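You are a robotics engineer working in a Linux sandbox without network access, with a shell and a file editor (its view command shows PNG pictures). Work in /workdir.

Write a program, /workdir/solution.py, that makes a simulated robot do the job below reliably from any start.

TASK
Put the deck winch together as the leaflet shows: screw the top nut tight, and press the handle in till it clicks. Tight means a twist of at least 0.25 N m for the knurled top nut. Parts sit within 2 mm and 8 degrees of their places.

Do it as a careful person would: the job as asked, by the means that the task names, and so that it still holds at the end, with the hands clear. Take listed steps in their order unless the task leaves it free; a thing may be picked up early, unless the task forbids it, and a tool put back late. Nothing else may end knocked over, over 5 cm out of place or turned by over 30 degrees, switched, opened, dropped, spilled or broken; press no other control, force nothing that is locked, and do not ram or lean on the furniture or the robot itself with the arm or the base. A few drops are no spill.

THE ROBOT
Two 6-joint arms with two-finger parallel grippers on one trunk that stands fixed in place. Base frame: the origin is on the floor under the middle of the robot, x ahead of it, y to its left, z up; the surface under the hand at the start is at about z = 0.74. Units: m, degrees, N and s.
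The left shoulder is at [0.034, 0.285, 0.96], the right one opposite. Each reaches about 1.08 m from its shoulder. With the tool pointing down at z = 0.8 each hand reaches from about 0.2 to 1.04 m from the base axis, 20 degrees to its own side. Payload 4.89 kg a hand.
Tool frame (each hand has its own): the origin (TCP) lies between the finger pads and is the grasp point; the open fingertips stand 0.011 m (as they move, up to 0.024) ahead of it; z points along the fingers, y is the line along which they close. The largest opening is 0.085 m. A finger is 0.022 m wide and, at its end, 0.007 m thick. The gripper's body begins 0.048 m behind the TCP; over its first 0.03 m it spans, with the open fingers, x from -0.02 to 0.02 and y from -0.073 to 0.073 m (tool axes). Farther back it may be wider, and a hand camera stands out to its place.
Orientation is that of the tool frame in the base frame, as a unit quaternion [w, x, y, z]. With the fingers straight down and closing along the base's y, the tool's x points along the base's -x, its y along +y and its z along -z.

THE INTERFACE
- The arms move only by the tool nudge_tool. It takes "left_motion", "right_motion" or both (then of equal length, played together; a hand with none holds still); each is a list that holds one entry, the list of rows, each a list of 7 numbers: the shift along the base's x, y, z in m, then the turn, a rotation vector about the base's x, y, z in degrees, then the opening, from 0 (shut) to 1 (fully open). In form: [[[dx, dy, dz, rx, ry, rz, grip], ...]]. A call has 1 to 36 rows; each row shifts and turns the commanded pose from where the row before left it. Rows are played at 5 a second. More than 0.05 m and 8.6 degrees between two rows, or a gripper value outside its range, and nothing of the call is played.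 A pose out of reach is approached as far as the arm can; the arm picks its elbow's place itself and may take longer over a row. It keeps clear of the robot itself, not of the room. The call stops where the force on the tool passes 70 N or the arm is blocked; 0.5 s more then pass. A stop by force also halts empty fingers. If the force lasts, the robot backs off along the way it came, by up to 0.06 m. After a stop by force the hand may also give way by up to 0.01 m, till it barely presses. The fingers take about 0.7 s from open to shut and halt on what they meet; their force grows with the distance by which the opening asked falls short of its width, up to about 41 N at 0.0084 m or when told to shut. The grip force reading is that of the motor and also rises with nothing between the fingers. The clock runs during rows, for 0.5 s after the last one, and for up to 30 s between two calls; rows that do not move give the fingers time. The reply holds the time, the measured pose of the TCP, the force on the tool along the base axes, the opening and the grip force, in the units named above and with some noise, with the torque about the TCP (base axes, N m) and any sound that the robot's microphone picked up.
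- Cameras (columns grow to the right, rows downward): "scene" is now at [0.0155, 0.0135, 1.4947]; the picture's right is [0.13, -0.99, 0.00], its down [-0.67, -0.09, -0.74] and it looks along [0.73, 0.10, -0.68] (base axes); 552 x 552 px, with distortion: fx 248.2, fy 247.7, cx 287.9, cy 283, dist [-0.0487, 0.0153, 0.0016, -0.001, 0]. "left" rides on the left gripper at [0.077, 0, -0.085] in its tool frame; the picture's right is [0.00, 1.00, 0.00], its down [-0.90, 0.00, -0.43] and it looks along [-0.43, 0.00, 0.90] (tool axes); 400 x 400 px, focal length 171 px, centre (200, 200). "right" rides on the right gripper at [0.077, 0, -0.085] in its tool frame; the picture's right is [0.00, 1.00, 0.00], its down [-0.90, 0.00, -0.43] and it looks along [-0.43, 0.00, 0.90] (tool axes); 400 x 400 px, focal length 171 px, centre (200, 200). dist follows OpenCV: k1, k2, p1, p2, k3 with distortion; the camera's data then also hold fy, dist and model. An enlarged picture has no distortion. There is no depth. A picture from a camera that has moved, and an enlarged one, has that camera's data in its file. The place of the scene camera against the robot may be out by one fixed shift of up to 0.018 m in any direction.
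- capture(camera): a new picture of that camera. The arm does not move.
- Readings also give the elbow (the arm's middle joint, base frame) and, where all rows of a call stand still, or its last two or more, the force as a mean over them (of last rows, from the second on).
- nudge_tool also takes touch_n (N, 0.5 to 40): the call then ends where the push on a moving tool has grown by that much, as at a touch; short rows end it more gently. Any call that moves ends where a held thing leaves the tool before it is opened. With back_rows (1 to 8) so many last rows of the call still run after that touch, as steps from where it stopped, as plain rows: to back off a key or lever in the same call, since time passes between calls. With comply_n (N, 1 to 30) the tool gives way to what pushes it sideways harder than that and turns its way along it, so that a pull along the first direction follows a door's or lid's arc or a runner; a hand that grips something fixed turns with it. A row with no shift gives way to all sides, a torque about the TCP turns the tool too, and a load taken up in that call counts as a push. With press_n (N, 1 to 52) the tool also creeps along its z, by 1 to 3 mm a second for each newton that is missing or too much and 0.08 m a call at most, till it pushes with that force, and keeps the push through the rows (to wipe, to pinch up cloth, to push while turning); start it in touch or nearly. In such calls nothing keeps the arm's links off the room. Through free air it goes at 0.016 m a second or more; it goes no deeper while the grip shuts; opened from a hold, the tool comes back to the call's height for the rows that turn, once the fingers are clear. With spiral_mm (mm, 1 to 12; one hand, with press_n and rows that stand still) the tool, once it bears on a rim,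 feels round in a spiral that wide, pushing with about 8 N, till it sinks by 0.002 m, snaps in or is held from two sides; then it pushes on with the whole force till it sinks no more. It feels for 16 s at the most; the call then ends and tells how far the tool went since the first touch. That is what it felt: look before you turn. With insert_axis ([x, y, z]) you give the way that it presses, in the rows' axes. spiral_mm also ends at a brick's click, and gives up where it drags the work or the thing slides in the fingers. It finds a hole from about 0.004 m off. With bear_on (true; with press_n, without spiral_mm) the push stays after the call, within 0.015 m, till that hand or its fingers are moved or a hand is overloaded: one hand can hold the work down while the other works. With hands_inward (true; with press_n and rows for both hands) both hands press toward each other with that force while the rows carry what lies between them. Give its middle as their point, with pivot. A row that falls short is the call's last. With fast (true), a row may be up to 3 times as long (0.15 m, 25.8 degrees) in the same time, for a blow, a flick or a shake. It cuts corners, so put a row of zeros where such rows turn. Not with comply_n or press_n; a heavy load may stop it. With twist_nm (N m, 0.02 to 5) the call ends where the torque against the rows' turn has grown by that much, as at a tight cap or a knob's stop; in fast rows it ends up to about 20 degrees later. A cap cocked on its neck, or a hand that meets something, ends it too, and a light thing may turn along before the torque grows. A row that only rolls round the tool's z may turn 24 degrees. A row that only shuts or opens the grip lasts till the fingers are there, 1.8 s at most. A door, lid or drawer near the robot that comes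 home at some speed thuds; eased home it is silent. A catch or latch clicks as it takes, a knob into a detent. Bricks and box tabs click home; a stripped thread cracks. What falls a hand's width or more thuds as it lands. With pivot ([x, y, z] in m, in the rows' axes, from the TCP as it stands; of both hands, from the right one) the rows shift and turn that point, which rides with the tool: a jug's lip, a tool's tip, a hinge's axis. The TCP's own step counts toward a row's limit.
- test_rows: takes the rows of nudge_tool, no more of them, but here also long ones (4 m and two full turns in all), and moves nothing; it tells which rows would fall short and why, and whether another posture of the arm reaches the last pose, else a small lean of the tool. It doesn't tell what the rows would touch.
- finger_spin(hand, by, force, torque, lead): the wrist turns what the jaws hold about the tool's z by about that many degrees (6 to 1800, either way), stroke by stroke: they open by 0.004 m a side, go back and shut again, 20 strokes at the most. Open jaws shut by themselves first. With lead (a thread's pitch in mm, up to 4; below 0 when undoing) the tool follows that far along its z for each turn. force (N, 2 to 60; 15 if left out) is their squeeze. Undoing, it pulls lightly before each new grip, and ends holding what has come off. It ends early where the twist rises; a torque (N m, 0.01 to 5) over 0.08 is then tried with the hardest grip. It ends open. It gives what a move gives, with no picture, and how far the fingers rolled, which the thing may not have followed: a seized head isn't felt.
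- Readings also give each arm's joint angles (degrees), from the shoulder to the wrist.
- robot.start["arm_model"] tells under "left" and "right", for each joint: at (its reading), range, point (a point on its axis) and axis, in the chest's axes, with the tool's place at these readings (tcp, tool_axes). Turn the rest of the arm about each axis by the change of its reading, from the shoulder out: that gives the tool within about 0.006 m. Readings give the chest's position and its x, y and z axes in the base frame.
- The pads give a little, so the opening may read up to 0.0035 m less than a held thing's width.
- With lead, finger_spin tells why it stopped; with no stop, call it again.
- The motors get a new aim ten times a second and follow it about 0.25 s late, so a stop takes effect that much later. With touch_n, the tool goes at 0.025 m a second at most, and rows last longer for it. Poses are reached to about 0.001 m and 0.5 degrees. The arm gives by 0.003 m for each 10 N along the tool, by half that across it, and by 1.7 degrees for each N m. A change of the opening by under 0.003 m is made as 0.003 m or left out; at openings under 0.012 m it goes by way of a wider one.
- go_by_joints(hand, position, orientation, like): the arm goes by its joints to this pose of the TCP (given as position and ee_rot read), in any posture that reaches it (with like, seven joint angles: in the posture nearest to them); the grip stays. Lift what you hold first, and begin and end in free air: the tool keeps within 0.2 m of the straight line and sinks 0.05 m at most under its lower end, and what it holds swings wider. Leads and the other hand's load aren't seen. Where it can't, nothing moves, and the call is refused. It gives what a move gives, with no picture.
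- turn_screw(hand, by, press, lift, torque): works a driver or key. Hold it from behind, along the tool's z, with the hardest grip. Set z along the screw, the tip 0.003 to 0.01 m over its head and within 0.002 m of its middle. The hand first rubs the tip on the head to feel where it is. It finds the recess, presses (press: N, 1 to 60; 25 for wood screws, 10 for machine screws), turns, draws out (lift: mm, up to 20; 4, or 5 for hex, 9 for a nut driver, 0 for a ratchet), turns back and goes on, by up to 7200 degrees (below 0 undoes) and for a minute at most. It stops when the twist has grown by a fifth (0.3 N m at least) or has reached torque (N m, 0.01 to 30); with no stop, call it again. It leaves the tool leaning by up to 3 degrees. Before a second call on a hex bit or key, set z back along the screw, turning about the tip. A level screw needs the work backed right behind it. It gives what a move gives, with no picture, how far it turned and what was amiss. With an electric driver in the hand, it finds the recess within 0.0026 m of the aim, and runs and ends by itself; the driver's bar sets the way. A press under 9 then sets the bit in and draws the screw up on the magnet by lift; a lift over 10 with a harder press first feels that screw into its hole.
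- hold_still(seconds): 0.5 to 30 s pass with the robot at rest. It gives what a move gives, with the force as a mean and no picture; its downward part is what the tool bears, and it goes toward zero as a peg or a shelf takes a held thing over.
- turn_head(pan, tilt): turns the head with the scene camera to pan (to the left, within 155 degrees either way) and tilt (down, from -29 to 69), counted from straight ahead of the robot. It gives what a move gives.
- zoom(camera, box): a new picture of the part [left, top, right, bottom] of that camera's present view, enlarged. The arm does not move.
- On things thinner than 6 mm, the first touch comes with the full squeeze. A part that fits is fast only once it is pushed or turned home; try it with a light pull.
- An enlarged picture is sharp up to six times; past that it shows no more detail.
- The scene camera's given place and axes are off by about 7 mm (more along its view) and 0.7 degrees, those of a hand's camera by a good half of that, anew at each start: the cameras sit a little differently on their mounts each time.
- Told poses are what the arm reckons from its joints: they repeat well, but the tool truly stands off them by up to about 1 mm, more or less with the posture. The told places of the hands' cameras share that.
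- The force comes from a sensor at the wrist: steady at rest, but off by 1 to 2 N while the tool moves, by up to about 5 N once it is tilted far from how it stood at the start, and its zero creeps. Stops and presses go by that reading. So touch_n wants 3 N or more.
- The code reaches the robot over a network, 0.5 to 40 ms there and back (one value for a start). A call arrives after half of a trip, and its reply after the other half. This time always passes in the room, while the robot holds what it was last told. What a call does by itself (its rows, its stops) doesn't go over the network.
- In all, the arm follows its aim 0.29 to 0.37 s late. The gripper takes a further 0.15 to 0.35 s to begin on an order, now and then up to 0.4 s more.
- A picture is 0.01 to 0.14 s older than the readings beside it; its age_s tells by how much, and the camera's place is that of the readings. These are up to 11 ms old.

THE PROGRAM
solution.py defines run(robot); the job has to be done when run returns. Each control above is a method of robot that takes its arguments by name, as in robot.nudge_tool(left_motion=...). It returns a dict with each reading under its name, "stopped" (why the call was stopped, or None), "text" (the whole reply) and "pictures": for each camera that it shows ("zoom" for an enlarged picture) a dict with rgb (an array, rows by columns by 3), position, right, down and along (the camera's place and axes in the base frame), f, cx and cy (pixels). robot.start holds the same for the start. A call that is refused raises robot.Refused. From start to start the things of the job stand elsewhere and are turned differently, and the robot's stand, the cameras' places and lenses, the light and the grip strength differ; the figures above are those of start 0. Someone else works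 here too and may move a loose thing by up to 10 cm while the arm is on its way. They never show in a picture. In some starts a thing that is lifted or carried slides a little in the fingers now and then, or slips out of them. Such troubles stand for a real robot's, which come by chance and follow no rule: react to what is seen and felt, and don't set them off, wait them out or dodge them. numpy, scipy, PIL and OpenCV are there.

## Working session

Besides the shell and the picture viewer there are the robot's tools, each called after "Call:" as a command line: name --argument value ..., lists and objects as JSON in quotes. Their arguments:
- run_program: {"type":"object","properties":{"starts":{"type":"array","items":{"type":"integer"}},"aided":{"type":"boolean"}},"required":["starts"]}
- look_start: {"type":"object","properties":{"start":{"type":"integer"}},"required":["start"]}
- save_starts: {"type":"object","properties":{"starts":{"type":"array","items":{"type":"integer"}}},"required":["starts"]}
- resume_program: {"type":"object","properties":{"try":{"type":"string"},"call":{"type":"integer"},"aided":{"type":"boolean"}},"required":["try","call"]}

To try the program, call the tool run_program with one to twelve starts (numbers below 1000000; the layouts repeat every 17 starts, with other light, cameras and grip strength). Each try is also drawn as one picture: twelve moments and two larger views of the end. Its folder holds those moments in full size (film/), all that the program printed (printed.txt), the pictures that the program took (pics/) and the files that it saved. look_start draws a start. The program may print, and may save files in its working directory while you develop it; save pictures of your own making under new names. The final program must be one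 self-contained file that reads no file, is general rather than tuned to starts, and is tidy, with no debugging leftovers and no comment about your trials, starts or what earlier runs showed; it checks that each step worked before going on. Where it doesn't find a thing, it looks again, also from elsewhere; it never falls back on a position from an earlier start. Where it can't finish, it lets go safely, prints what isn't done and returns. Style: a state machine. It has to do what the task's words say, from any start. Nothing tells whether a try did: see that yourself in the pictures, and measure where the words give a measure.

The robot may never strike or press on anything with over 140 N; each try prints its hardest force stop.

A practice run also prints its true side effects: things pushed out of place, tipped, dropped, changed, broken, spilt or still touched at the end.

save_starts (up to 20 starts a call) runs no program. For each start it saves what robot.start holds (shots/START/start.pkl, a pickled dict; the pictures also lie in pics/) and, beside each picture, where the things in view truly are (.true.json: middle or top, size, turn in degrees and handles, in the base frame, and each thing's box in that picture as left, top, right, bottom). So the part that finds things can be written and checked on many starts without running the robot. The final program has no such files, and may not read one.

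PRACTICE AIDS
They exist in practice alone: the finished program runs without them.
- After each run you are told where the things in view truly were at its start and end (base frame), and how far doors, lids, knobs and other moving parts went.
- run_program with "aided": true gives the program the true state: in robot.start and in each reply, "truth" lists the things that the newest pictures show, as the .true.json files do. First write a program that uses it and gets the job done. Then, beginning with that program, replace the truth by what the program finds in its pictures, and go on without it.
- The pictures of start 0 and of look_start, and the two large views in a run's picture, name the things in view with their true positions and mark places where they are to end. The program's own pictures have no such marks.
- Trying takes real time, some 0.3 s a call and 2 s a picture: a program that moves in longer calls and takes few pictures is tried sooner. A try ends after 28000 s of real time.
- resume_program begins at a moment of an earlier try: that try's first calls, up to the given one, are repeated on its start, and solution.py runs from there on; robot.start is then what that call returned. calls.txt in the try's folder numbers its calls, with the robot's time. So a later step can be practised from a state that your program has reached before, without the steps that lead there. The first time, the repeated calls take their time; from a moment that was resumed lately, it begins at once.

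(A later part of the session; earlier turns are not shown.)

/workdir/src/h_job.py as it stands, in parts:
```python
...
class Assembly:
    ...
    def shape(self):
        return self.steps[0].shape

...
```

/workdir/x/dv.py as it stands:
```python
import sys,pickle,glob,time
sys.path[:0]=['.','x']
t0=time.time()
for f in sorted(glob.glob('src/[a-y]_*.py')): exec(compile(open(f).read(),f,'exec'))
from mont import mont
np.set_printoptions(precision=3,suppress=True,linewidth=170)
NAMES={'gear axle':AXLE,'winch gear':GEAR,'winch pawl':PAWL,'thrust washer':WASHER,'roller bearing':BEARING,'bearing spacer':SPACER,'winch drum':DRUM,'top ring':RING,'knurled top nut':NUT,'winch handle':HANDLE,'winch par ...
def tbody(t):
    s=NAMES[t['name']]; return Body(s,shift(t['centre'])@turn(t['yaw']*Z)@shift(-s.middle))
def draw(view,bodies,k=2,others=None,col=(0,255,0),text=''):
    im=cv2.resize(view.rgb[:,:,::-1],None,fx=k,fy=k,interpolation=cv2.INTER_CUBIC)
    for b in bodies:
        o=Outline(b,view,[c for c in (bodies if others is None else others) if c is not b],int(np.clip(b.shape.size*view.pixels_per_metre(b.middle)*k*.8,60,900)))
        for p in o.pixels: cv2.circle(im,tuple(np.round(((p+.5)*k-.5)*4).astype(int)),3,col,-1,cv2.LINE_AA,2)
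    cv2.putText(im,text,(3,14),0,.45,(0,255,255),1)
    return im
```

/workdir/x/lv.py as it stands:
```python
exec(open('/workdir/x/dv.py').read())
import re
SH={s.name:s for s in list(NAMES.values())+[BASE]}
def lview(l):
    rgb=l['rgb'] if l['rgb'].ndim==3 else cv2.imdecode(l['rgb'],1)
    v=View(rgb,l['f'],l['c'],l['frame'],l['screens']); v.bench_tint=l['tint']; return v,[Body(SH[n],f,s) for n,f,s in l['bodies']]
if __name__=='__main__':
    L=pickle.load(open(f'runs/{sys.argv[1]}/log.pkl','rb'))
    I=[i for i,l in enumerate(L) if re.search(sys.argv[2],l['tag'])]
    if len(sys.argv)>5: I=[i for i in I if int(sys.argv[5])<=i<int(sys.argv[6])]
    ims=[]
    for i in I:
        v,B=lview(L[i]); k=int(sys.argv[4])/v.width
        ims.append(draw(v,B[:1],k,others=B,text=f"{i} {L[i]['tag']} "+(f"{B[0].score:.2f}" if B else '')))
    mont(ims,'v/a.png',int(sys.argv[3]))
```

```bash
cd /workdir; for s in 22 24 28 30; do echo "== $s"; grep -h "Setback\|DROP\|CHAOS" runs/018_start$s/log.txt | grep -v "thrown\|slipped" | cut -c1-60 | uniq -c; done; echo == 20; sed -n '/locate thrust/,$p' runs/018_start20/log.txt | grep -v "\] \(grasp\|carry\|approach\|insert\|recover\|locate\|inspect\)" | sed 's/ M \[[^]]*\]//' | cut -c1-170 | head -60
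```

```text
== 22
      1    CHAOS gear axle [659.  18. 802.]
      1    CHAOS gear [870. 251. 812.]
      1    CHAOS gear [749.  39. 801.]
      1    DROP 228 stopped in row 18 (left hand): the held  [0.803,
      1    CHAOS pawl [ 787. -142.  809.]
      1 Setback: the pawl is not where it was seen.
      1 Setback: no pawl is in sight.
      1    DROP 654 stopped in row 19 (left hand): the held  [0.7285
     15 Setback: no hand gets at the drum.
== 24
      1    CHAOS gear axle [ 530. -121.  807.]
      1    CHAOS gear [754. 135. 825.]
      1    CHAOS pawl [ 587. -145.  793.]
      1 Setback: the pawl does not show in its seat.
      1    CHAOS pawl [ 618. -169.  796.]
      1    CHAOS drum [ 677. -255.  873.]
== 28
      1    DROP 145 stopped in row 7 (left hand): the held t [0.7936
      1    CHAOS pawl [ 675. -184.  815.]
      1    DROP 240 stopped in row 14 (right hand): the held [0.4606
      1 Setback: the roller bearing has moved.
      1 Setback: the roller bearing is not where it was seen.
      1    CHAOS roller bearing [ 780. -145.  828.]
      1    CHAOS bearing spacer [881.  18. 821.]
== 30
      1    DROP 128 stopped in row 5 (right hand): the held  [0.4619
      1    DROP 142 stopped in row 6 (right hand): the held  [0.4619
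      1 Setback: the gear axle has moved.
      1    CHAOS gear [519.  -7. 813.]
      1    DROP 261 stopped in row 4 (left hand): the held t [0.8352
      1 Setback: the pawl does not show in its seat.
      1    CHAOS roller bearing [ 687. -405.  799.]
      1    DROP 407 stopped in row 4 (right hand): the held  [0.4613
      1    CHAOS roller bearing [ 704. -120.  815.]
      1    CHAOS drum [ 569. -195.  857.]
== 20
   study thrust washer 0.96 [779.3 328.7 763.5] yaw 41 tilt 0 err [ 0.3 -0.3  0.5] tt 0
   plan left pick lean 30 put lean 30 w 42.5 cost 0.70 0.04 0.41 goal 0.0 
   247 touch_=6 [-0.27 -0.61  0.4  -0.01 -0.1  -0.23] F [ 1.5 -0.7  0.4] w 58.4 0.0 
   load True 0.56 [-0.08 -0.64 -0.05 -0.21 -0.38  0.1 ] nominal err [ 0.5 -0.3  0.3] tt 0
   252 touch_=4 [ 0.28  0.23 86.14  0.03  0.05 -0.13] F [ 2.5 -0.7  0.3] w 42.8 48.9 
   253 touch_=4 [ 0.37  0.23 81.04  0.14  0.01 -0.1 ] F [ 2.1 -0.7  0.5] w 42.8 48.8 
   254 touch_=4 [-2.85 -2.77 62.04 -0.3   0.54 -0.51] F [-6.  -8.1  2.7] w 31.6 5.9 ['stopped in row 9 (left hand): TOUCH']
   255 press_=9 spiral=2 [-3.35 -2.77 60.64  0.32 -0.71 -1.37] F [ 3.3 -0.4  1.4] w 32.0 18.6 ['the left tool went since the first touch: [-0.0006, 0.0, -0.0013]', 'stopp
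   256 touch_=4 [-3.45 -2.77 60.74  0.32 -0.71 -1.37] F [ 2.7 -0.7  1.4] w 32.0 18.3 ['stopped in row 3 (left hand): TOUCH']
   DROP 257 stopped in row 4 (left hand): the held t [0.7321, 0.0513, 0.8755] [0.4614, -0.4736, 1.1287] 0.0324 0.0172
Setback: the thrust washer slipped out of the hand.
   study None err [  0.1  -0.4 -56.5] tt 9
Setback: the thrust washer is not where it was seen.
[261 t694 r671 c85] search thrust washer
   study None err [  5.    0.3 -23.7] tt 9
Setback: no thrust washer is in sight.
[357 t920 r877 c120] search thrust washer
   study None err [  4.7   0.4 -36.2] tt 9
   study None err [ 19.   16.4 -82.5] tt 9
Setback: no thrust washer is in sight.
[459 t1167 r1098 c159] search thrust washer
   study None err [  4.7  -0.2 -25.7] tt 9
   study None err [-10.6 -11.2 -71. ] tt 9
   study None err [ 15.9  24.2 -82.5] tt 9
Setback: no thrust washer is in sight.
[565 t1420 r1330 c206] search thrust washer
   study None err [  5.7   0.5 -26.4] tt 9
   study None err [ 17.3  20.3 -82.5] tt 9
Setback: no thrust washer is in sight.
[669 t1668 r1532 c245] finish thrust washer
Not done: thrust washer, roller bearing, bearing spacer, roller bearing, drum, top ring, top nut, handle
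```

```bash
cd /workdir && python x/lv.py 018_start20 '#(25[0-9]|26[0-9]|27[01])' 4 300; grep "^   255" runs/018_start20/log.txt | cut -c120-400; echo == 27; sed -n '/locate pawl/,$p' runs/018_start27/log.txt | grep -v "\] \(grasp\|carry\|approach\|insert\|recover\|locate\|inspect\)" | sed 's/ M \[[^]]*\]//' | cut -c1-170 | uniq | head -50
```

```text
he left tool went since the first touch: [-0.0006, 0.0, -0.0013]', 'stopped in row 4 (left hand): it sank and bears again, or is held from two sides']
== 27
   study pawl 0.81 [972.   72.4 750. ] yaw 110 tilt 0 err [-0.   0.4  0. ] tt 0
   plan left pick lean 30 put lean 30 w 17.6 cost 0.70 0.23 0.13 goal 2.0 pawl 0.00 [620.   64.2 750. ] yaw 90 tilt 0
   188 touch_=6 [-0.6   0.46  0.64 -0.03  0.1  -0.13] F [-1.1 -0.2  1.6] w 35.3 0.0 
[191 t515 r518 c74] set_down pawl
   192 touch_=4 [ 0.25  0.21  6.19 -0.19  0.11  0.31] F [-0.6 -0.4  1.4] w 17.5 40.4 
   193 touch_=4 [ 0.25  0.11 -0.21 -0.19  0.11  0.31] F [-1.1  0.3  2.2] w 17.5 40.9 ['stopped in row 11 (left hand): TOUCH']
   study pawl 0.86 [619.2  64.  750. ] yaw 89 tilt 0 err [-0.8 -0.   0. ] tt 0
   plan right pick lean 0 put lean 0 w 17.6 cost 0.00 0.06 0.92 goal 0.0 
   204 touch_=6 [-0.03 -0.02 -0.79  0.02 -0.05  0.05] F [-0.8 -0.3  0.2] w 35.3 0.1 
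   DROP 207 stopped in row 10 (right hand): the held [0.4611, 0.474, 1.1281] [0.6785, 0.0443, 0.8654] 0.0243 0.0065
Setback: the pawl slipped out of the hand.
[207 t558 r553 c76] search pawl
   study None err [273.2  11.3   2. ] tt 90
   study pawl 0.98 [ 989.7 -146.4  750. ] yaw -159 tilt 0 err [-0.3  0.6  0. ] tt 0
   plan right pick lean 30 put lean 30 w 17.0 cost 1.70 0.86 0.02 goal 2.0 pawl 0.00 [620.   64.2 750. ] yaw 90 tilt 0
   306 touch_=6 [-0.39 -0.31  0.26 -0.13  0.23  0.25] F [-2.3 -0.9 -0.3] w 33.4 0.1 
[310 t850 r832 c129] set_down pawl
   311 touch_=4 [ 0.3   0.01  5.73 -0.17 -0.04 -0.09] F [-1.7  0.1 -1.1] w 9.5 19.9 
   312 touch_=4 [ 0.   -0.19  1.63 -0.17 -0.04 -0.09] F [-1.9  0.4 -0.9] w 9.5 20.0 ['stopped in row 8 (right hand): TOUCH']
   study pawl 0.89 [621.7  64.7 750. ] yaw 20 tilt 0 err [-0.3 -0.3  0. ] tt 0
   plan left pick lean 0 put lean 0 w 17.6 cost 0.00 0.10 1.07 goal 0.0 
   323 touch_=6 [-0.11 -0.21  0.37 -0.04  0.17 -0.13] F [-0.1 -0.3  0.8] w 33.4 0.0 
   load False 0.77 [ 1.38 -0.11  0.95 -0.04 -1.64  0.22] nominal err [-0.2  0.   1.9] tt 0
[327 t898 r873 c132] gauge pawl
   gauged 0.81 [-1.84 -0.04  5.79 -0.32  0.38  0.48] err [-2.6 -0.1 -3.2] tt 0
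   334 touch_=4 [ 0.34  0.12 10.44 -0.27 -0.12  0.19] F [ 0.  -0.3  0.6] w 17.5 40.7 
   335 touch_=4 [ 0.54  0.12  5.44 -0.27 -0.12  0.19] F [-0.1 -0.3  0.5] w 17.5 41.0 
   336 touch_=4 [ 0.64  0.32  3.34 -0.27 -0.12  0.19] F [ 0.2 -0.4  1.1] w 17.5 40.5 ['stopped in row 7 (left hand): TOUCH']
   sits False 0.22 [-0.    0.   -1.53 -0.71 -1.71 -1.37] err [ 5.8 -0.1 -1. ] tt 90
Setback: the pawl does not show in its seat.
   study pawl 0.77 [816.9 -54.1 775.6] yaw -102 tilt 90 err [-0.1 -0.1  0.6] tt 90
[343 t944 r937 c150] make_room pawl
Setback: no hand gets at the pawl.
   study pawl 0.83 [817.1 -53.8 775.6] yaw -102 tilt 90 err [0.1 0.2 0.6] tt 90
[347 t969 r973 c166] make_room pawl
Setback: no hand gets at the pawl.
   study pawl 0.87 [817.1 -53.7 775.6] yaw -102 tilt 90 err [0.1 0.3 0.6] tt 90
[351 t994 r1004 c181] make_room pawl
Setback: no hand gets at the pawl.
   study pawl 0.77 [817.2 -53.8 775.6] yaw -103 tilt 90 err [0.2 0.2 0.6] tt 90
[355 t1020 r1036 c195] make_room pawl
Setback: no hand gets at the pawl.
   study pawl 0.80 [817.1 -53.8 775.6] yaw -102 tilt 90 err [0.1 0.2 0.6] tt 90
[359 t1044 r1068 c210] make_room pawl
Setback: no hand gets at the pawl.
   study pawl 0.76 [817.  -53.9 775.6] yaw -102 tilt 90 err [-0.   0.1  0.6] tt 90
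[363 t1070 r1100 c225] make_room pawl
Setback: no hand gets at the pawl.
   study pawl 0.81 [817.3 -53.7 775.6] yaw -103 tilt 90 err [0.3 0.3 0.6] tt 90
[367 t1094 r1132 c240] make_room pawl
```

View /workdir/v/a.png

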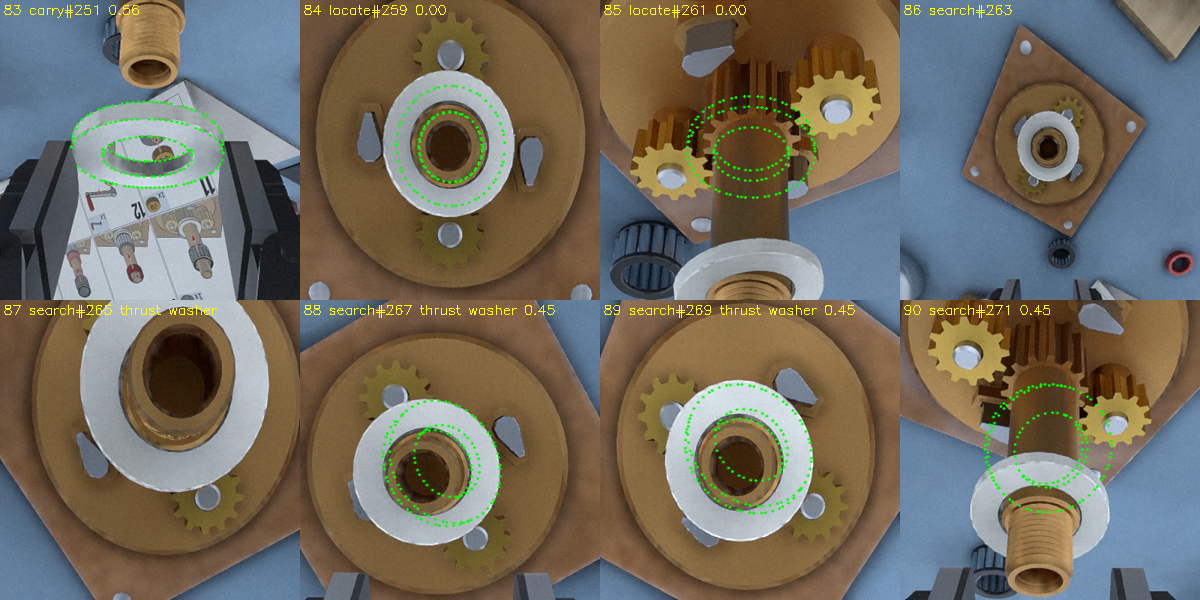

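```bash
cd /workdir && sed -n '/DROP 654/,$p' runs/018_start22/log.txt | head -7 | cut -c1-170; sed -n '/CHAOS pawl/,/locate thrust/p' runs/018_start22/log.txt | grep "known\|study\|plan\|Setb\|\] search" | cut -c1-120;  python x/lv.py 018_start27 '#(32[7-9]|33[0-9]|34[0-3])' 6 213; cp v/a.png v/b.png; python x/lv.py 018_start22 '#(65[5-9]|66[0-3])' 6 213; python -c "
import cv2,numpy as np
a,b=cv2.imread('v/b.png'),cv2.imread('v/a.png'); w=max(a.shape[1],b.shape[1]); cv2.imwrite('v/a.png',np.vstack([np.pad(x,((0,0),(0,w-x.shape[1]),(0,0))) for x in (a,b)]))"
```

```text
   DROP 654 stopped in row 19 (left hand): the held  [0.7285, -0.0321, 0.8642] [0.4614, -0.4735, 1.1278] 0.0481 0.0432
Setback: the drum slipped out of the hand.
[654 t1914 r1831 c406] recover drum
[654 t1914 r1831 c406] search drum
   known drum 0.74 [679.2 148.9 784.3] yaw 65 tilt 112 err [ 0.2 -0.1  0.3] tt 112
[664 t1947 r1851 c408] locate drum
   study drum 0.84 [679.3 148.8 784.2] yaw -27 tilt 111 err [ 0.3 -0.2  0.2] tt 112
Setback: thrown.
[265 t697 r720 c127] search pawl
   study pawl 0.59 [723.3 -75.1 748.5] yaw 44 tilt 87 err [ 2.3  1.9 -0.5] tt 90
   known pawl 0.59 [723.3 -75.1 748.5] yaw 44 tilt 87 
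   study pawl 0.60 [722.9 -74.6 749.2] yaw 48 tilt 90 err [1.9 2.4 0.2] tt 90
   plan left pick lean 31 put lean 31 w 20.0 cost 0.30 0.31 0.01 goal 0.0 
   study None err [ 2.  -0.  -0.1] tt 90
Setback: the pawl is not where it was seen.
[293 t807 r850 c173] search pawl
   study pawl 0.88 [725.8  27.3 750. ] yaw -169 tilt 0 err [-0.2  0.3  0. ] tt 0
   plan left pick lean 0 put lean 0 w 17.6 cost 0.00 0.24 1.05 goal 0.0 
[396 t1115 r1152 c250] search pawl
Setback: no pawl is in sight.
[485 t1394 r1429 c329] search pawl
   study pawl 0.56 [680.3 119.1 749.8] yaw -12 tilt 90 err [ 2.3 -0.9  0.8] tt 90
   known pawl 0.56 [680.3 119.1 749.8] yaw -12 tilt 90 
   study pawl 0.56 [680.3 119.1 749.7] yaw -13 tilt 90 err [ 2.3 -0.9  0.7] tt 90
   plan left pick lean 31 put lean 31 w 20.0 cost 0.30 0.01 0.03 goal 0.0 
   study pawl 0.55 [680.5  59.5 749.2] yaw -13 tilt 90 err [ 2.5 -0.5  0.2] tt 90
   plan right pick lean 31 put lean 31 w 20.0 cost 0.30 0.18 0.18 goal 0.0 
   study pawl 0.81 [677.1  61.  749.2] yaw -7 tilt 90 err [0.1 1.  0.2] tt 90
   plan left pick lean 44 put lean 46 w 9.0 cost 1.50 0.40 0.45 goal 1.6 pawl 0.00 [683.  63. 750.] yaw 45 tilt 0
   study pawl 0.86 [683.9  63.3 750. ] yaw 45 tilt 0 err [-0.1  0.3  0. ] tt 180
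   plan left pick lean 10 put lean 10 w 17.6 cost 0.17 0.09 0.35 goal 0.0 
```

View /workdir/v/a.png

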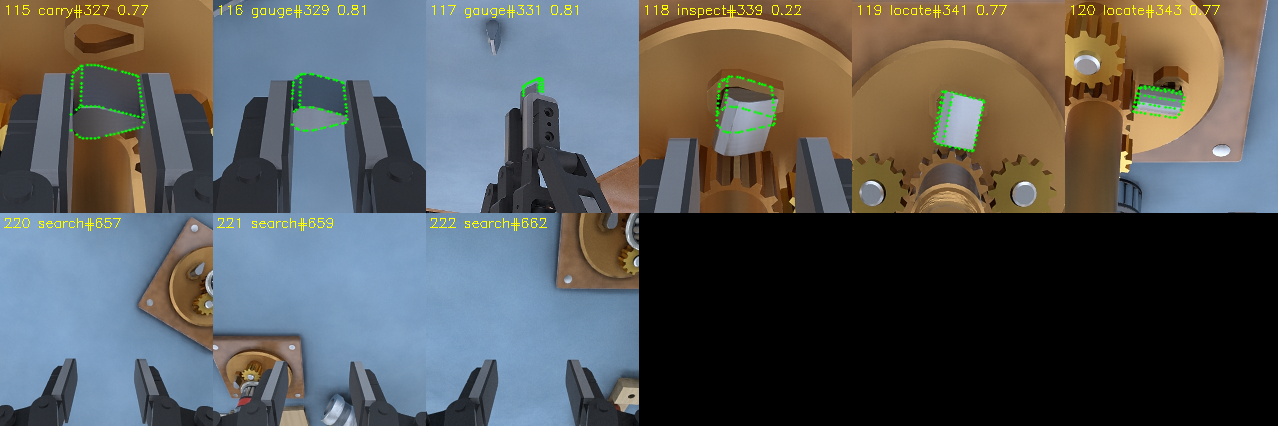

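```bash
cd /workdir && wc -l src/*.py x/*.py && cat build.sh
```

```text
    87 src/a_geometry.py
   176 src/b_shapes.py
   258 src/c_vision.py
   122 src/c_wfind.py
    98 src/d_reach.py
   214 src/e_arm.py
   315 src/f_bench.py
   249 src/g_plan.py
   335 src/h_job.py
    42 x/ba.py
    20 x/ba2.py
    50 x/ba3.py
    24 x/ba4.py
    24 x/bs.py
    27 x/chaos.py
    34 x/col.py
    94 x/dev.py
    16 x/dv.py
    22 x/e1.py
    30 x/e2.py
    29 x/e3.py
    13 x/e4.py
    15 x/e5.py
    59 x/e6.py
    75 x/e7.py
     5 x/ed.py
    20 x/f1.py
    17 x/fp.py
    15 x/k1.py
    12 x/k2.py
    49 x/lib0.py
    15 x/lv.py
    20 x/m1.py
    14 x/m2.py
    11 x/m3.py
    13 x/m4.py
    15 x/m5.py
    26 x/mc.py
    10 x/mv.py
    25 x/o1.py
    19 x/o2.py
     8 x/o3.py
     5 x/ov.py
    19 x/p1.py
    12 x/pa.py
    21 x/pl.py
    14 x/q.py
    25 x/rec.py
    25 x/sp.py
    15 x/tv.py
    23 x/why.py
  2881 total
#!/bin/bash
# build.sh            -> final solution.py
# build.sh dev [only-list] [run call] -> with logging
cd /workdir; cat src/[a-h]_*.py > solution.py
if [ "$1" = dev ]; then
  cat x/rec.py x/dev.py >> solution.py; echo "ONLY=[$2]" >> solution.py
  if [ -n "$3" ]; then python -c "
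import pickle,base64,zlib
R=pickle.load(open('runs/$3/snap.pkl','rb'))[$4]; R['call']=$4
print('RESUME=%r'%base64.b64encode(zlib.compress(pickle.dumps(R))))" >> solution.py; else echo "RESUME=None" >> solution.py; fi
fi
python -c "import solution" && wc -l solution.py
```

```bash
cd /workdir && cat src/h_job.py
```

```text
# ---------------------------------------------------------------- the state machine

CALIBRATION_SIGHTS = [(0, 0), (60, 30), (0, 62), (-50, 15), (-95, 45), (-160, 15)]
DOWN = [0, 0, -1]
NUT_TORQUE = 0.42
PATIENCE = 16
MOST_TURNS = 400


class Assembly:
    """The job as a state machine: each state is a method that returns the next state, or None at the end."""

    def __init__(self, robot):
        self.robot, self.bench = robot, Bench(robot)
        self.steps = list(STEPS)
        self.setbacks = 0
        self.last_place = self.part = self.transfer = None
        self.gauged = self.fastened = False

    @property
    def arm(self):
        return self.transfer.arm

    @property
    def shape(self):
        return self.steps[0].shape

    @property
    def seat(self):
        return self.steps[0].goal(self.bench.base)

    def run(self):
        state = self.find_base
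        for turns in itertools.count():
            if not state:
                break
            try:
                state = state() if turns < MOST_TURNS else self.finish()
            except (Trouble, self.robot.Refused) as trouble:
                state = self.setback(trouble, self.recover)
        if self.steps:
            print('Not done:', ', '.join(step.shape.name for step in self.steps))
        else:
            print('The winch is together, its nut is tight and its handle has clicked in.')

    def try_again(self, state):
        self.setbacks += 1
        return state if self.setbacks < PATIENCE else self.finish

    def setback(self, reason, remedy):
        print(f'Setback: {reason}.')
        return self.try_again(remedy)

    # ---- getting to know the bench

    def find_base(self):
        for arm in self.bench.arms:
            self.bench.park(arm)
        any(self.bench.overview(pan, tilt) for pan, tilt in ((0, 43), (12, 48), (-12, 38)))
        return self.calibrate if self.bench.base else self.setback('the winch base is not in sight', self.find_base)

    def calibrate(self):
        sightings = [sighting for arm in self.bench.arms for yaw, tilt in CALIBRATION_SIGHTS
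                     for sighting in self.bench.sight_screws(arm, yaw + 20 * self.setbacks, tilt)]
        if not self.bench.calibrate(sightings):
            return self.setback('the base was not seen well enough', self.find_base)
        self.bench.survey()
        return self.search

    def search(self):
        self.bench.search([step.shape for step in self.steps], self.last_place)
        if self.bench.lying(self.shape):
            return self.locate
        self.bench.mirages.clear()
        self.setbacks += 3
        return self.setback(f'no {self.shape.name} is in sight', self.search)

    # ---- fetching a part

    def locate(self):
        if not self.bench.lying(self.shape):
            return self.search
        guess = self.bench.lying(self.shape)[0]
        self.last_place = guess.middle
        self.part = self.bench.study(guess)
        if not self.part:
            return self.setback(f'the {self.shape.name} is not where it was seen', self.search)
        if self.shape is HANDLE and length(self.part.frame[:3, 3] - self.seat.body.frame[:3, 3]) < 0.011:
            if apart(self.part, self.seat.body)[1] > 7:
                return self.swing_handle
            return self.next_step if self.fastened else self.press_handle
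        if (self.fastened or self.shape is not NUT) and close_to(self.part, self.seat.body, 1.8 * MM, 6):
            return self.next_step
        if any(overhangs(body, self.part) for body in self.bench.loose if body is not self.part):
            return self.make_room
        self.transfer = plan(self.bench, self.part, self.seat)
        return self.approach if self.transfer else self.make_room

    def make_room(self):
        """Takes away a loose part that lies on the wanted one or in the hand's way."""
        on_top = [body for body in self.bench.loose if body is not self.part and overhangs(body, self.part)]
        guess = on_top[0] if on_top else obstacle(self.bench, self.part)
        self.part = guess and self.bench.study(guess)
        self.transfer = self.part and plan_removal(self.bench, self.part)
        return self.approach if self.transfer else self.setback(f'no hand gets at the {self.shape.name}', self.locate)

    def approach(self):
        arm, part, pick = self.arm, self.part, self.transfer.pick
        arm.tried += [solve(stance.tool, arm.side) for stance in (pick, self.transfer.put)]
        arm.set_opening(pick.opening)
        self.bench.go(arm, shift(2 * HOVER * Z) @ pick.tool)
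        view, others = arm.photograph(part.middle, part.shape.size + 0.02, colour_weight=0.3), self.bench.bodies(part)
        if Outline(part, view, others).share > 0.4:
            seen = refine(part, [view], freedom((5, 5, 0), (0, 0, 0), view.frame), others)
            if seen.score < LIKELY or not close_to(seen, part, 2.5 * MM, 5):
                return self.setback(f'the {part.shape.name} has moved', self.locate)
        return self.grasp

    def grasp(self):
        arm, part, grasp = self.arm, self.part, self.transfer.grasp
        tool = self.transfer.pick.tool
        if arm.glide(tool, 0.004, touch_n=6) and arm.tool[2, 3] > tool[2, 3] + 2 * MM:
            raise Trouble(f'the fingers met something on the way to the {part.shape.name}')
        if part.shape is PAWL and angle(part.axis, Z) > 80 and abs(part.axis @ tool[:3, 1]) < 0.5:
            arm.glide(shift(-3 * MM * Z) @ tool, MM / 2, touch_n=3)  # its thin tip lies flat on the bench
        arm.set_opening(grasp.width - 0.012)
        if not -4 * MM - grasp.give < arm.width - grasp.width < 2 * MM:
            if part.score < (LIKELY + SURE) / 2:
                self.bench.dismiss(part)
            raise Trouble(f'the fingers did not close on the {part.shape.name}')
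        load = Body(part.shape, inverse(arm.tool) @ tool @ inverse(grasp.frame))
        arm.load = load.moved(shift((within(grasp.frame, part.shape.middle) - load.middle) * Y))
        self.bench.loose.remove(part)
        self.transfer.put.tool = self.transfer.put.tool @ inverse(arm.load.frame @ grasp.frame)
        self.gauged = False
        if self.shape is part.shape is NUT and close_to(part, self.seat.body, 5 * MM, 4):
            return self.screw_nut
        arm.rise(2 * HOVER)
        return self.carry

    def carry(self):
        """Brings the part over its goal, and there checks how it sits in the fingers."""
        arm, goal = self.arm, self.transfer.goal
        self.bench.go(arm, shift((goal.entry + HOVER) * Z) @ self.transfer.put.tool)
        if not goal.entry:
            return self.set_down
        trusted = self.gauged or arm.load.shape is not HANDLE and self.bench.load_unmoved(arm)
        return self.insert if trusted else self.gauge

    def gauge(self):
        """Measures a part that may have slid in the fingers, and suits the hand's pose to it."""
        arm, self.gauged = self.arm, True
        if arm.load.shape is not HANDLE:
            self.bench.go(arm, shift(free_spot(self.bench, arm.held) + 0.08 * Z - arm.held.middle) @ arm.tool)
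        load = self.bench.gauge_load(arm)
        if load.score < 0.8 * LIKELY:
            raise Trouble(f'the {load.shape.name} does not show well in the hand')
        arm.load = load
        put = put_stance(arm, self.bench.clutter(arm), self.transfer.goal, Grasp(inverse(load.frame), self.transfer.grasp.width))
        if not put:
            raise Trouble(f'the {load.shape.name} has slid too far in the fingers')
        self.transfer.put = put
        return self.carry

    # ---- putting it in place

    def height(self):
        """How far the held part is above its goal."""
        return self.arm.tool[2, 3] - self.transfer.put.tool[2, 3]

    def lower(self, height, step):
        """Goes straight down till the part is at a height over its goal; tells whether it touched before."""
        drop = height - self.height()
        return drop < -MM / 2 and self.arm.glide(shift(drop * Z) @ self.arm.true(self.arm.aim), step, touch_n=4)

    def let_go(self):
        arm, goal = self.arm, self.transfer.goal
        self.part, arm.load = goal.body.moved(shift(max(self.height(), 0) * Z)), None
        self.bench.loose.insert(0, self.part)
        arm.set_opening(self.transfer.put.opening)
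        arm.rise(goal.entry + HOVER - self.height())

    def set_down(self):
        self.arm.glide(shift(6 * MM * Z) @ self.transfer.put.tool, 0.004, touch_n=4) or self.lower(-6 * MM, MM)
        self.let_go()
        return self.try_again(self.locate)

    def insert(self):
        arm, entry = self.arm, self.transfer.goal.entry
        deep_enough = 8.5 * MM if self.shape in (NUT, HANDLE) else 4 * MM
        touched = arm.glide(shift((entry + 3 * MM) * Z) @ self.transfer.put.tool, 0.004, touch_n=4)
        for width in 2, 3, 4, None:
            touched = touched or self.lower(entry - 3 * MM, MM) or self.lower(6 * MM, 3 * MM) or self.lower(-3 * MM, MM)
            if self.height() < deep_enough or not width:
                break
            arm.play([STILL] * 4, press_n=9, spiral_mm=width, insert_axis=DOWN)
            touched = False
        if self.height() > deep_enough:
            arm.rise(entry + HOVER - self.height())
            return self.setback(f'the {self.shape.name} does not go in', self.put_aside if self.gauged else self.gauge)
        if self.shape is NUT:
            return self.screw_nut
        self.let_go()
        return self.locate if self.shape is HANDLE else self.inspect

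    def sits(self):
        """Whether the hand's camera shows the part in its seat."""
        seat, others = self.seat.body, self.bench.bodies(self.part)
        view = self.arm.photograph(seat.middle, seat.shape.size + 0.03, colour_weight=0.4)
        turns = [Body(seat.shape, seat.frame @ turn(yaw * Z)) for yaw in ((0, 10, 20) if seat.shape is GEAR else [0])]
        seen = best_of(refine(guess, [view], freedom((0, 0, 20), (5, 5, 20)), others) for guess in turns)
        return seen.score > LIKELY and close_to(seen, seat, 1.8 * MM, 6)

    def inspect(self):
        if not self.sits():
            return self.setback(f'the {self.shape.name} does not show in its seat', self.locate)
        return self.next_step

    def screw_nut(self):
        """Spins the nut down till it is tight. One that is down and spins on freely is on the wrong way up."""
        arm = self.arm
        arm.play([STILL] * 4, press_n=5)
        arm.load = None
        for _ in range(3):
            if arm.order(self.robot.finger_spin, hand=arm.name, by=720, force=20, torque=NUT_TORQUE, lead=2)['stopped']:
                break
        self.fastened = 'torque asked' in (arm.reply['stopped'] or '')
        spins_freely = not arm.reply['stopped'] and self.height() < 3 * MM
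        self.transfer.put.opening = arm.width
        self.let_go()
        if spins_freely:
            self.bench.loose[0] = self.part.turned_over()
        return self.inspect if self.fastened else self.setback('the nut did not come tight', self.locate)

    def swing_handle(self):
        """Turns the handle, which stands loose in its socket, to point as the leaflet shows."""
        seat, part = self.seat.body, self.part
        swing = wrap(heading(seat.frame[:3, 0]) - heading(part.frame[:3, 0]))
        hub = pinches(30, 21, leans=[(0, 0)], azimuths=(0, 180))
        options = [(max(strain(solve(tool, arm.side)) for tool in arc), arm, arc)
                   for arm in self.bench.arms for grasp in hub for whole in (swing, swing - 360 * np.sign(swing))
                   for start in [shift(part.frame[:3, 3]) @ turn(heading(part.frame[:3, 0]) * Z) @ grasp.frame]
                   for arc in [[turn_about(seat.frame[:3, 3], degrees * Z) @ start
                                for degrees in np.linspace(0, whole, int(abs(whole) / 5) + 2)]] if abs(whole) < 200]
        cost, arm, arc = min(options, key=lambda option: option[0])
        if cost == np.inf:
            raise Trouble('no hand can turn the handle')
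        arm.set_opening(0.046)
        self.bench.go(arm, shift(2 * HOVER * Z) @ arc[0])
        arm.glide(arc[0], 0.004, touch_n=6)
        arm.set_opening(0.02)
        arm.follow(arc[1:], twist_nm=1)
        arm.set_opening(0.046)
        self.bench.loose[self.bench.loose.index(part)] = part.moved(arm.tool @ inverse(arc[0]))
        arm.rise(2 * HOVER)
        return self.try_again(self.locate)

    def press_handle(self):
        """Presses on the hub with shut fingers till the handle clicks in."""
        crown = carry(self.part.frame, [-2 * MM, 0, 39 * MM])
        options = [(strain(solve(shift(HOVER * Z) @ tool, arm.side)) + abs(np.sin(np.radians(yaw - 90))) / 5, arm, tool)
                   for arm in self.bench.arms for yaw in range(0, 360, 30)
                   for tool in [shift(crown + fingertip(0) * Z) @ sight_line(yaw, 0)]]
        _, arm, tool = min(options, key=lambda option: option[0])
        self.transfer = Transfer(arm)
        arm.set_opening(0)
        self.bench.go(arm, shift(HOVER * Z) @ tool)
        arm.glide(shift(-0.01 * Z) @ tool, 0.002, touch_n=4)
        for force in 20, 35, 45, 52, 52:
            arm.play([STILL] * 8, press_n=force)
            self.fastened = any(sound in arm.reply['text'] for sound in ('snap', 'click'))
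            if self.fastened:
                break
        arm.rise(HOVER + 0.01)
        return self.locate if self.fastened else self.setback('the handle did not click in', self.locate)

    def next_step(self):
        print(f'The {self.shape.name} is in place.')
        self.bench.loose.remove(self.part)
        self.bench.fitted.append(self.seat.body)
        self.steps.pop(0)
        self.setbacks, self.fastened = 0, False
        for arm in self.bench.arms:
            arm.tried.clear()
        return self.locate if self.steps else self.finish

    # ---- when something goes wrong, and at the end

    def recover(self):
        """Frees the hands: a part still held is put down, one that is gone is looked for."""
        for arm in self.bench.arms:
            if arm.load and arm.width > arm.opening + 4 * MM:
                return self.put_aside
            if arm.load:
                self.last_place, arm.load = arm.held.middle, None
                if length((self.last_place - self.seat.body.middle)[:2]) < 0.01:
                    self.bench.loose.insert(0, self.seat.body)  # it may have fallen into its seat
            if arm.width > arm.opening + 2 * MM:
                arm.set_opening(arm.width + 0.008)
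            if arm.tool[2, 3] < TABLE + 0.06:
                arm.rise(2 * HOVER)
        if self.bench.doubt:
            return self.find_base
        return self.search if len(self.bench.loose) < len(self.steps) else self.locate

    def put_aside(self):
        """Carries the held part to a free spot, to be taken anew from there."""
        arm, clutter = self.arm, self.bench.clutter(self.arm)
        held, spot = Grasp(inverse(arm.load.frame), arm.width), free_spot(self.bench, arm.held)
        goals = [] if arm.load.shape is HANDLE else standing(arm.held, spot)
        for choice in goals, as_it_lies(self.part, spot), as_it_lies(arm.held, spot):
            options = [(put, goal) for goal in choice if (put := put_stance(arm, clutter, goal, held))]
            if options:
                put, goal = min(options, key=lambda option: option[0].cost)
                self.transfer = Transfer(arm, held, goal, put=put)
                self.bench.go(arm, shift(HOVER * Z) @ put.tool)
                return self.set_down
        raise Trouble(f'there is no way to put the {arm.load.shape.name} down')

    def finish(self):
        """Lets go of whatever is still held, on a support, and takes the hands clear."""
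        for arm in self.bench.arms:
            try:
                if arm.load:
                    arm.glide(shift((TABLE - arm.held.points[:, 2].min()) * Z) @ arm.tool, 0.003, touch_n=4)
                    arm.load = None
                    arm.set_opening(arm.width + 0.008)
                    arm.rise(2 * HOVER)
                self.bench.park(arm)
            except (Trouble, self.robot.Refused) as trouble:
                print(f'The {arm.name} arm stays where it is: {trouble}.')


def run(robot):
    Assembly(robot).run()
```

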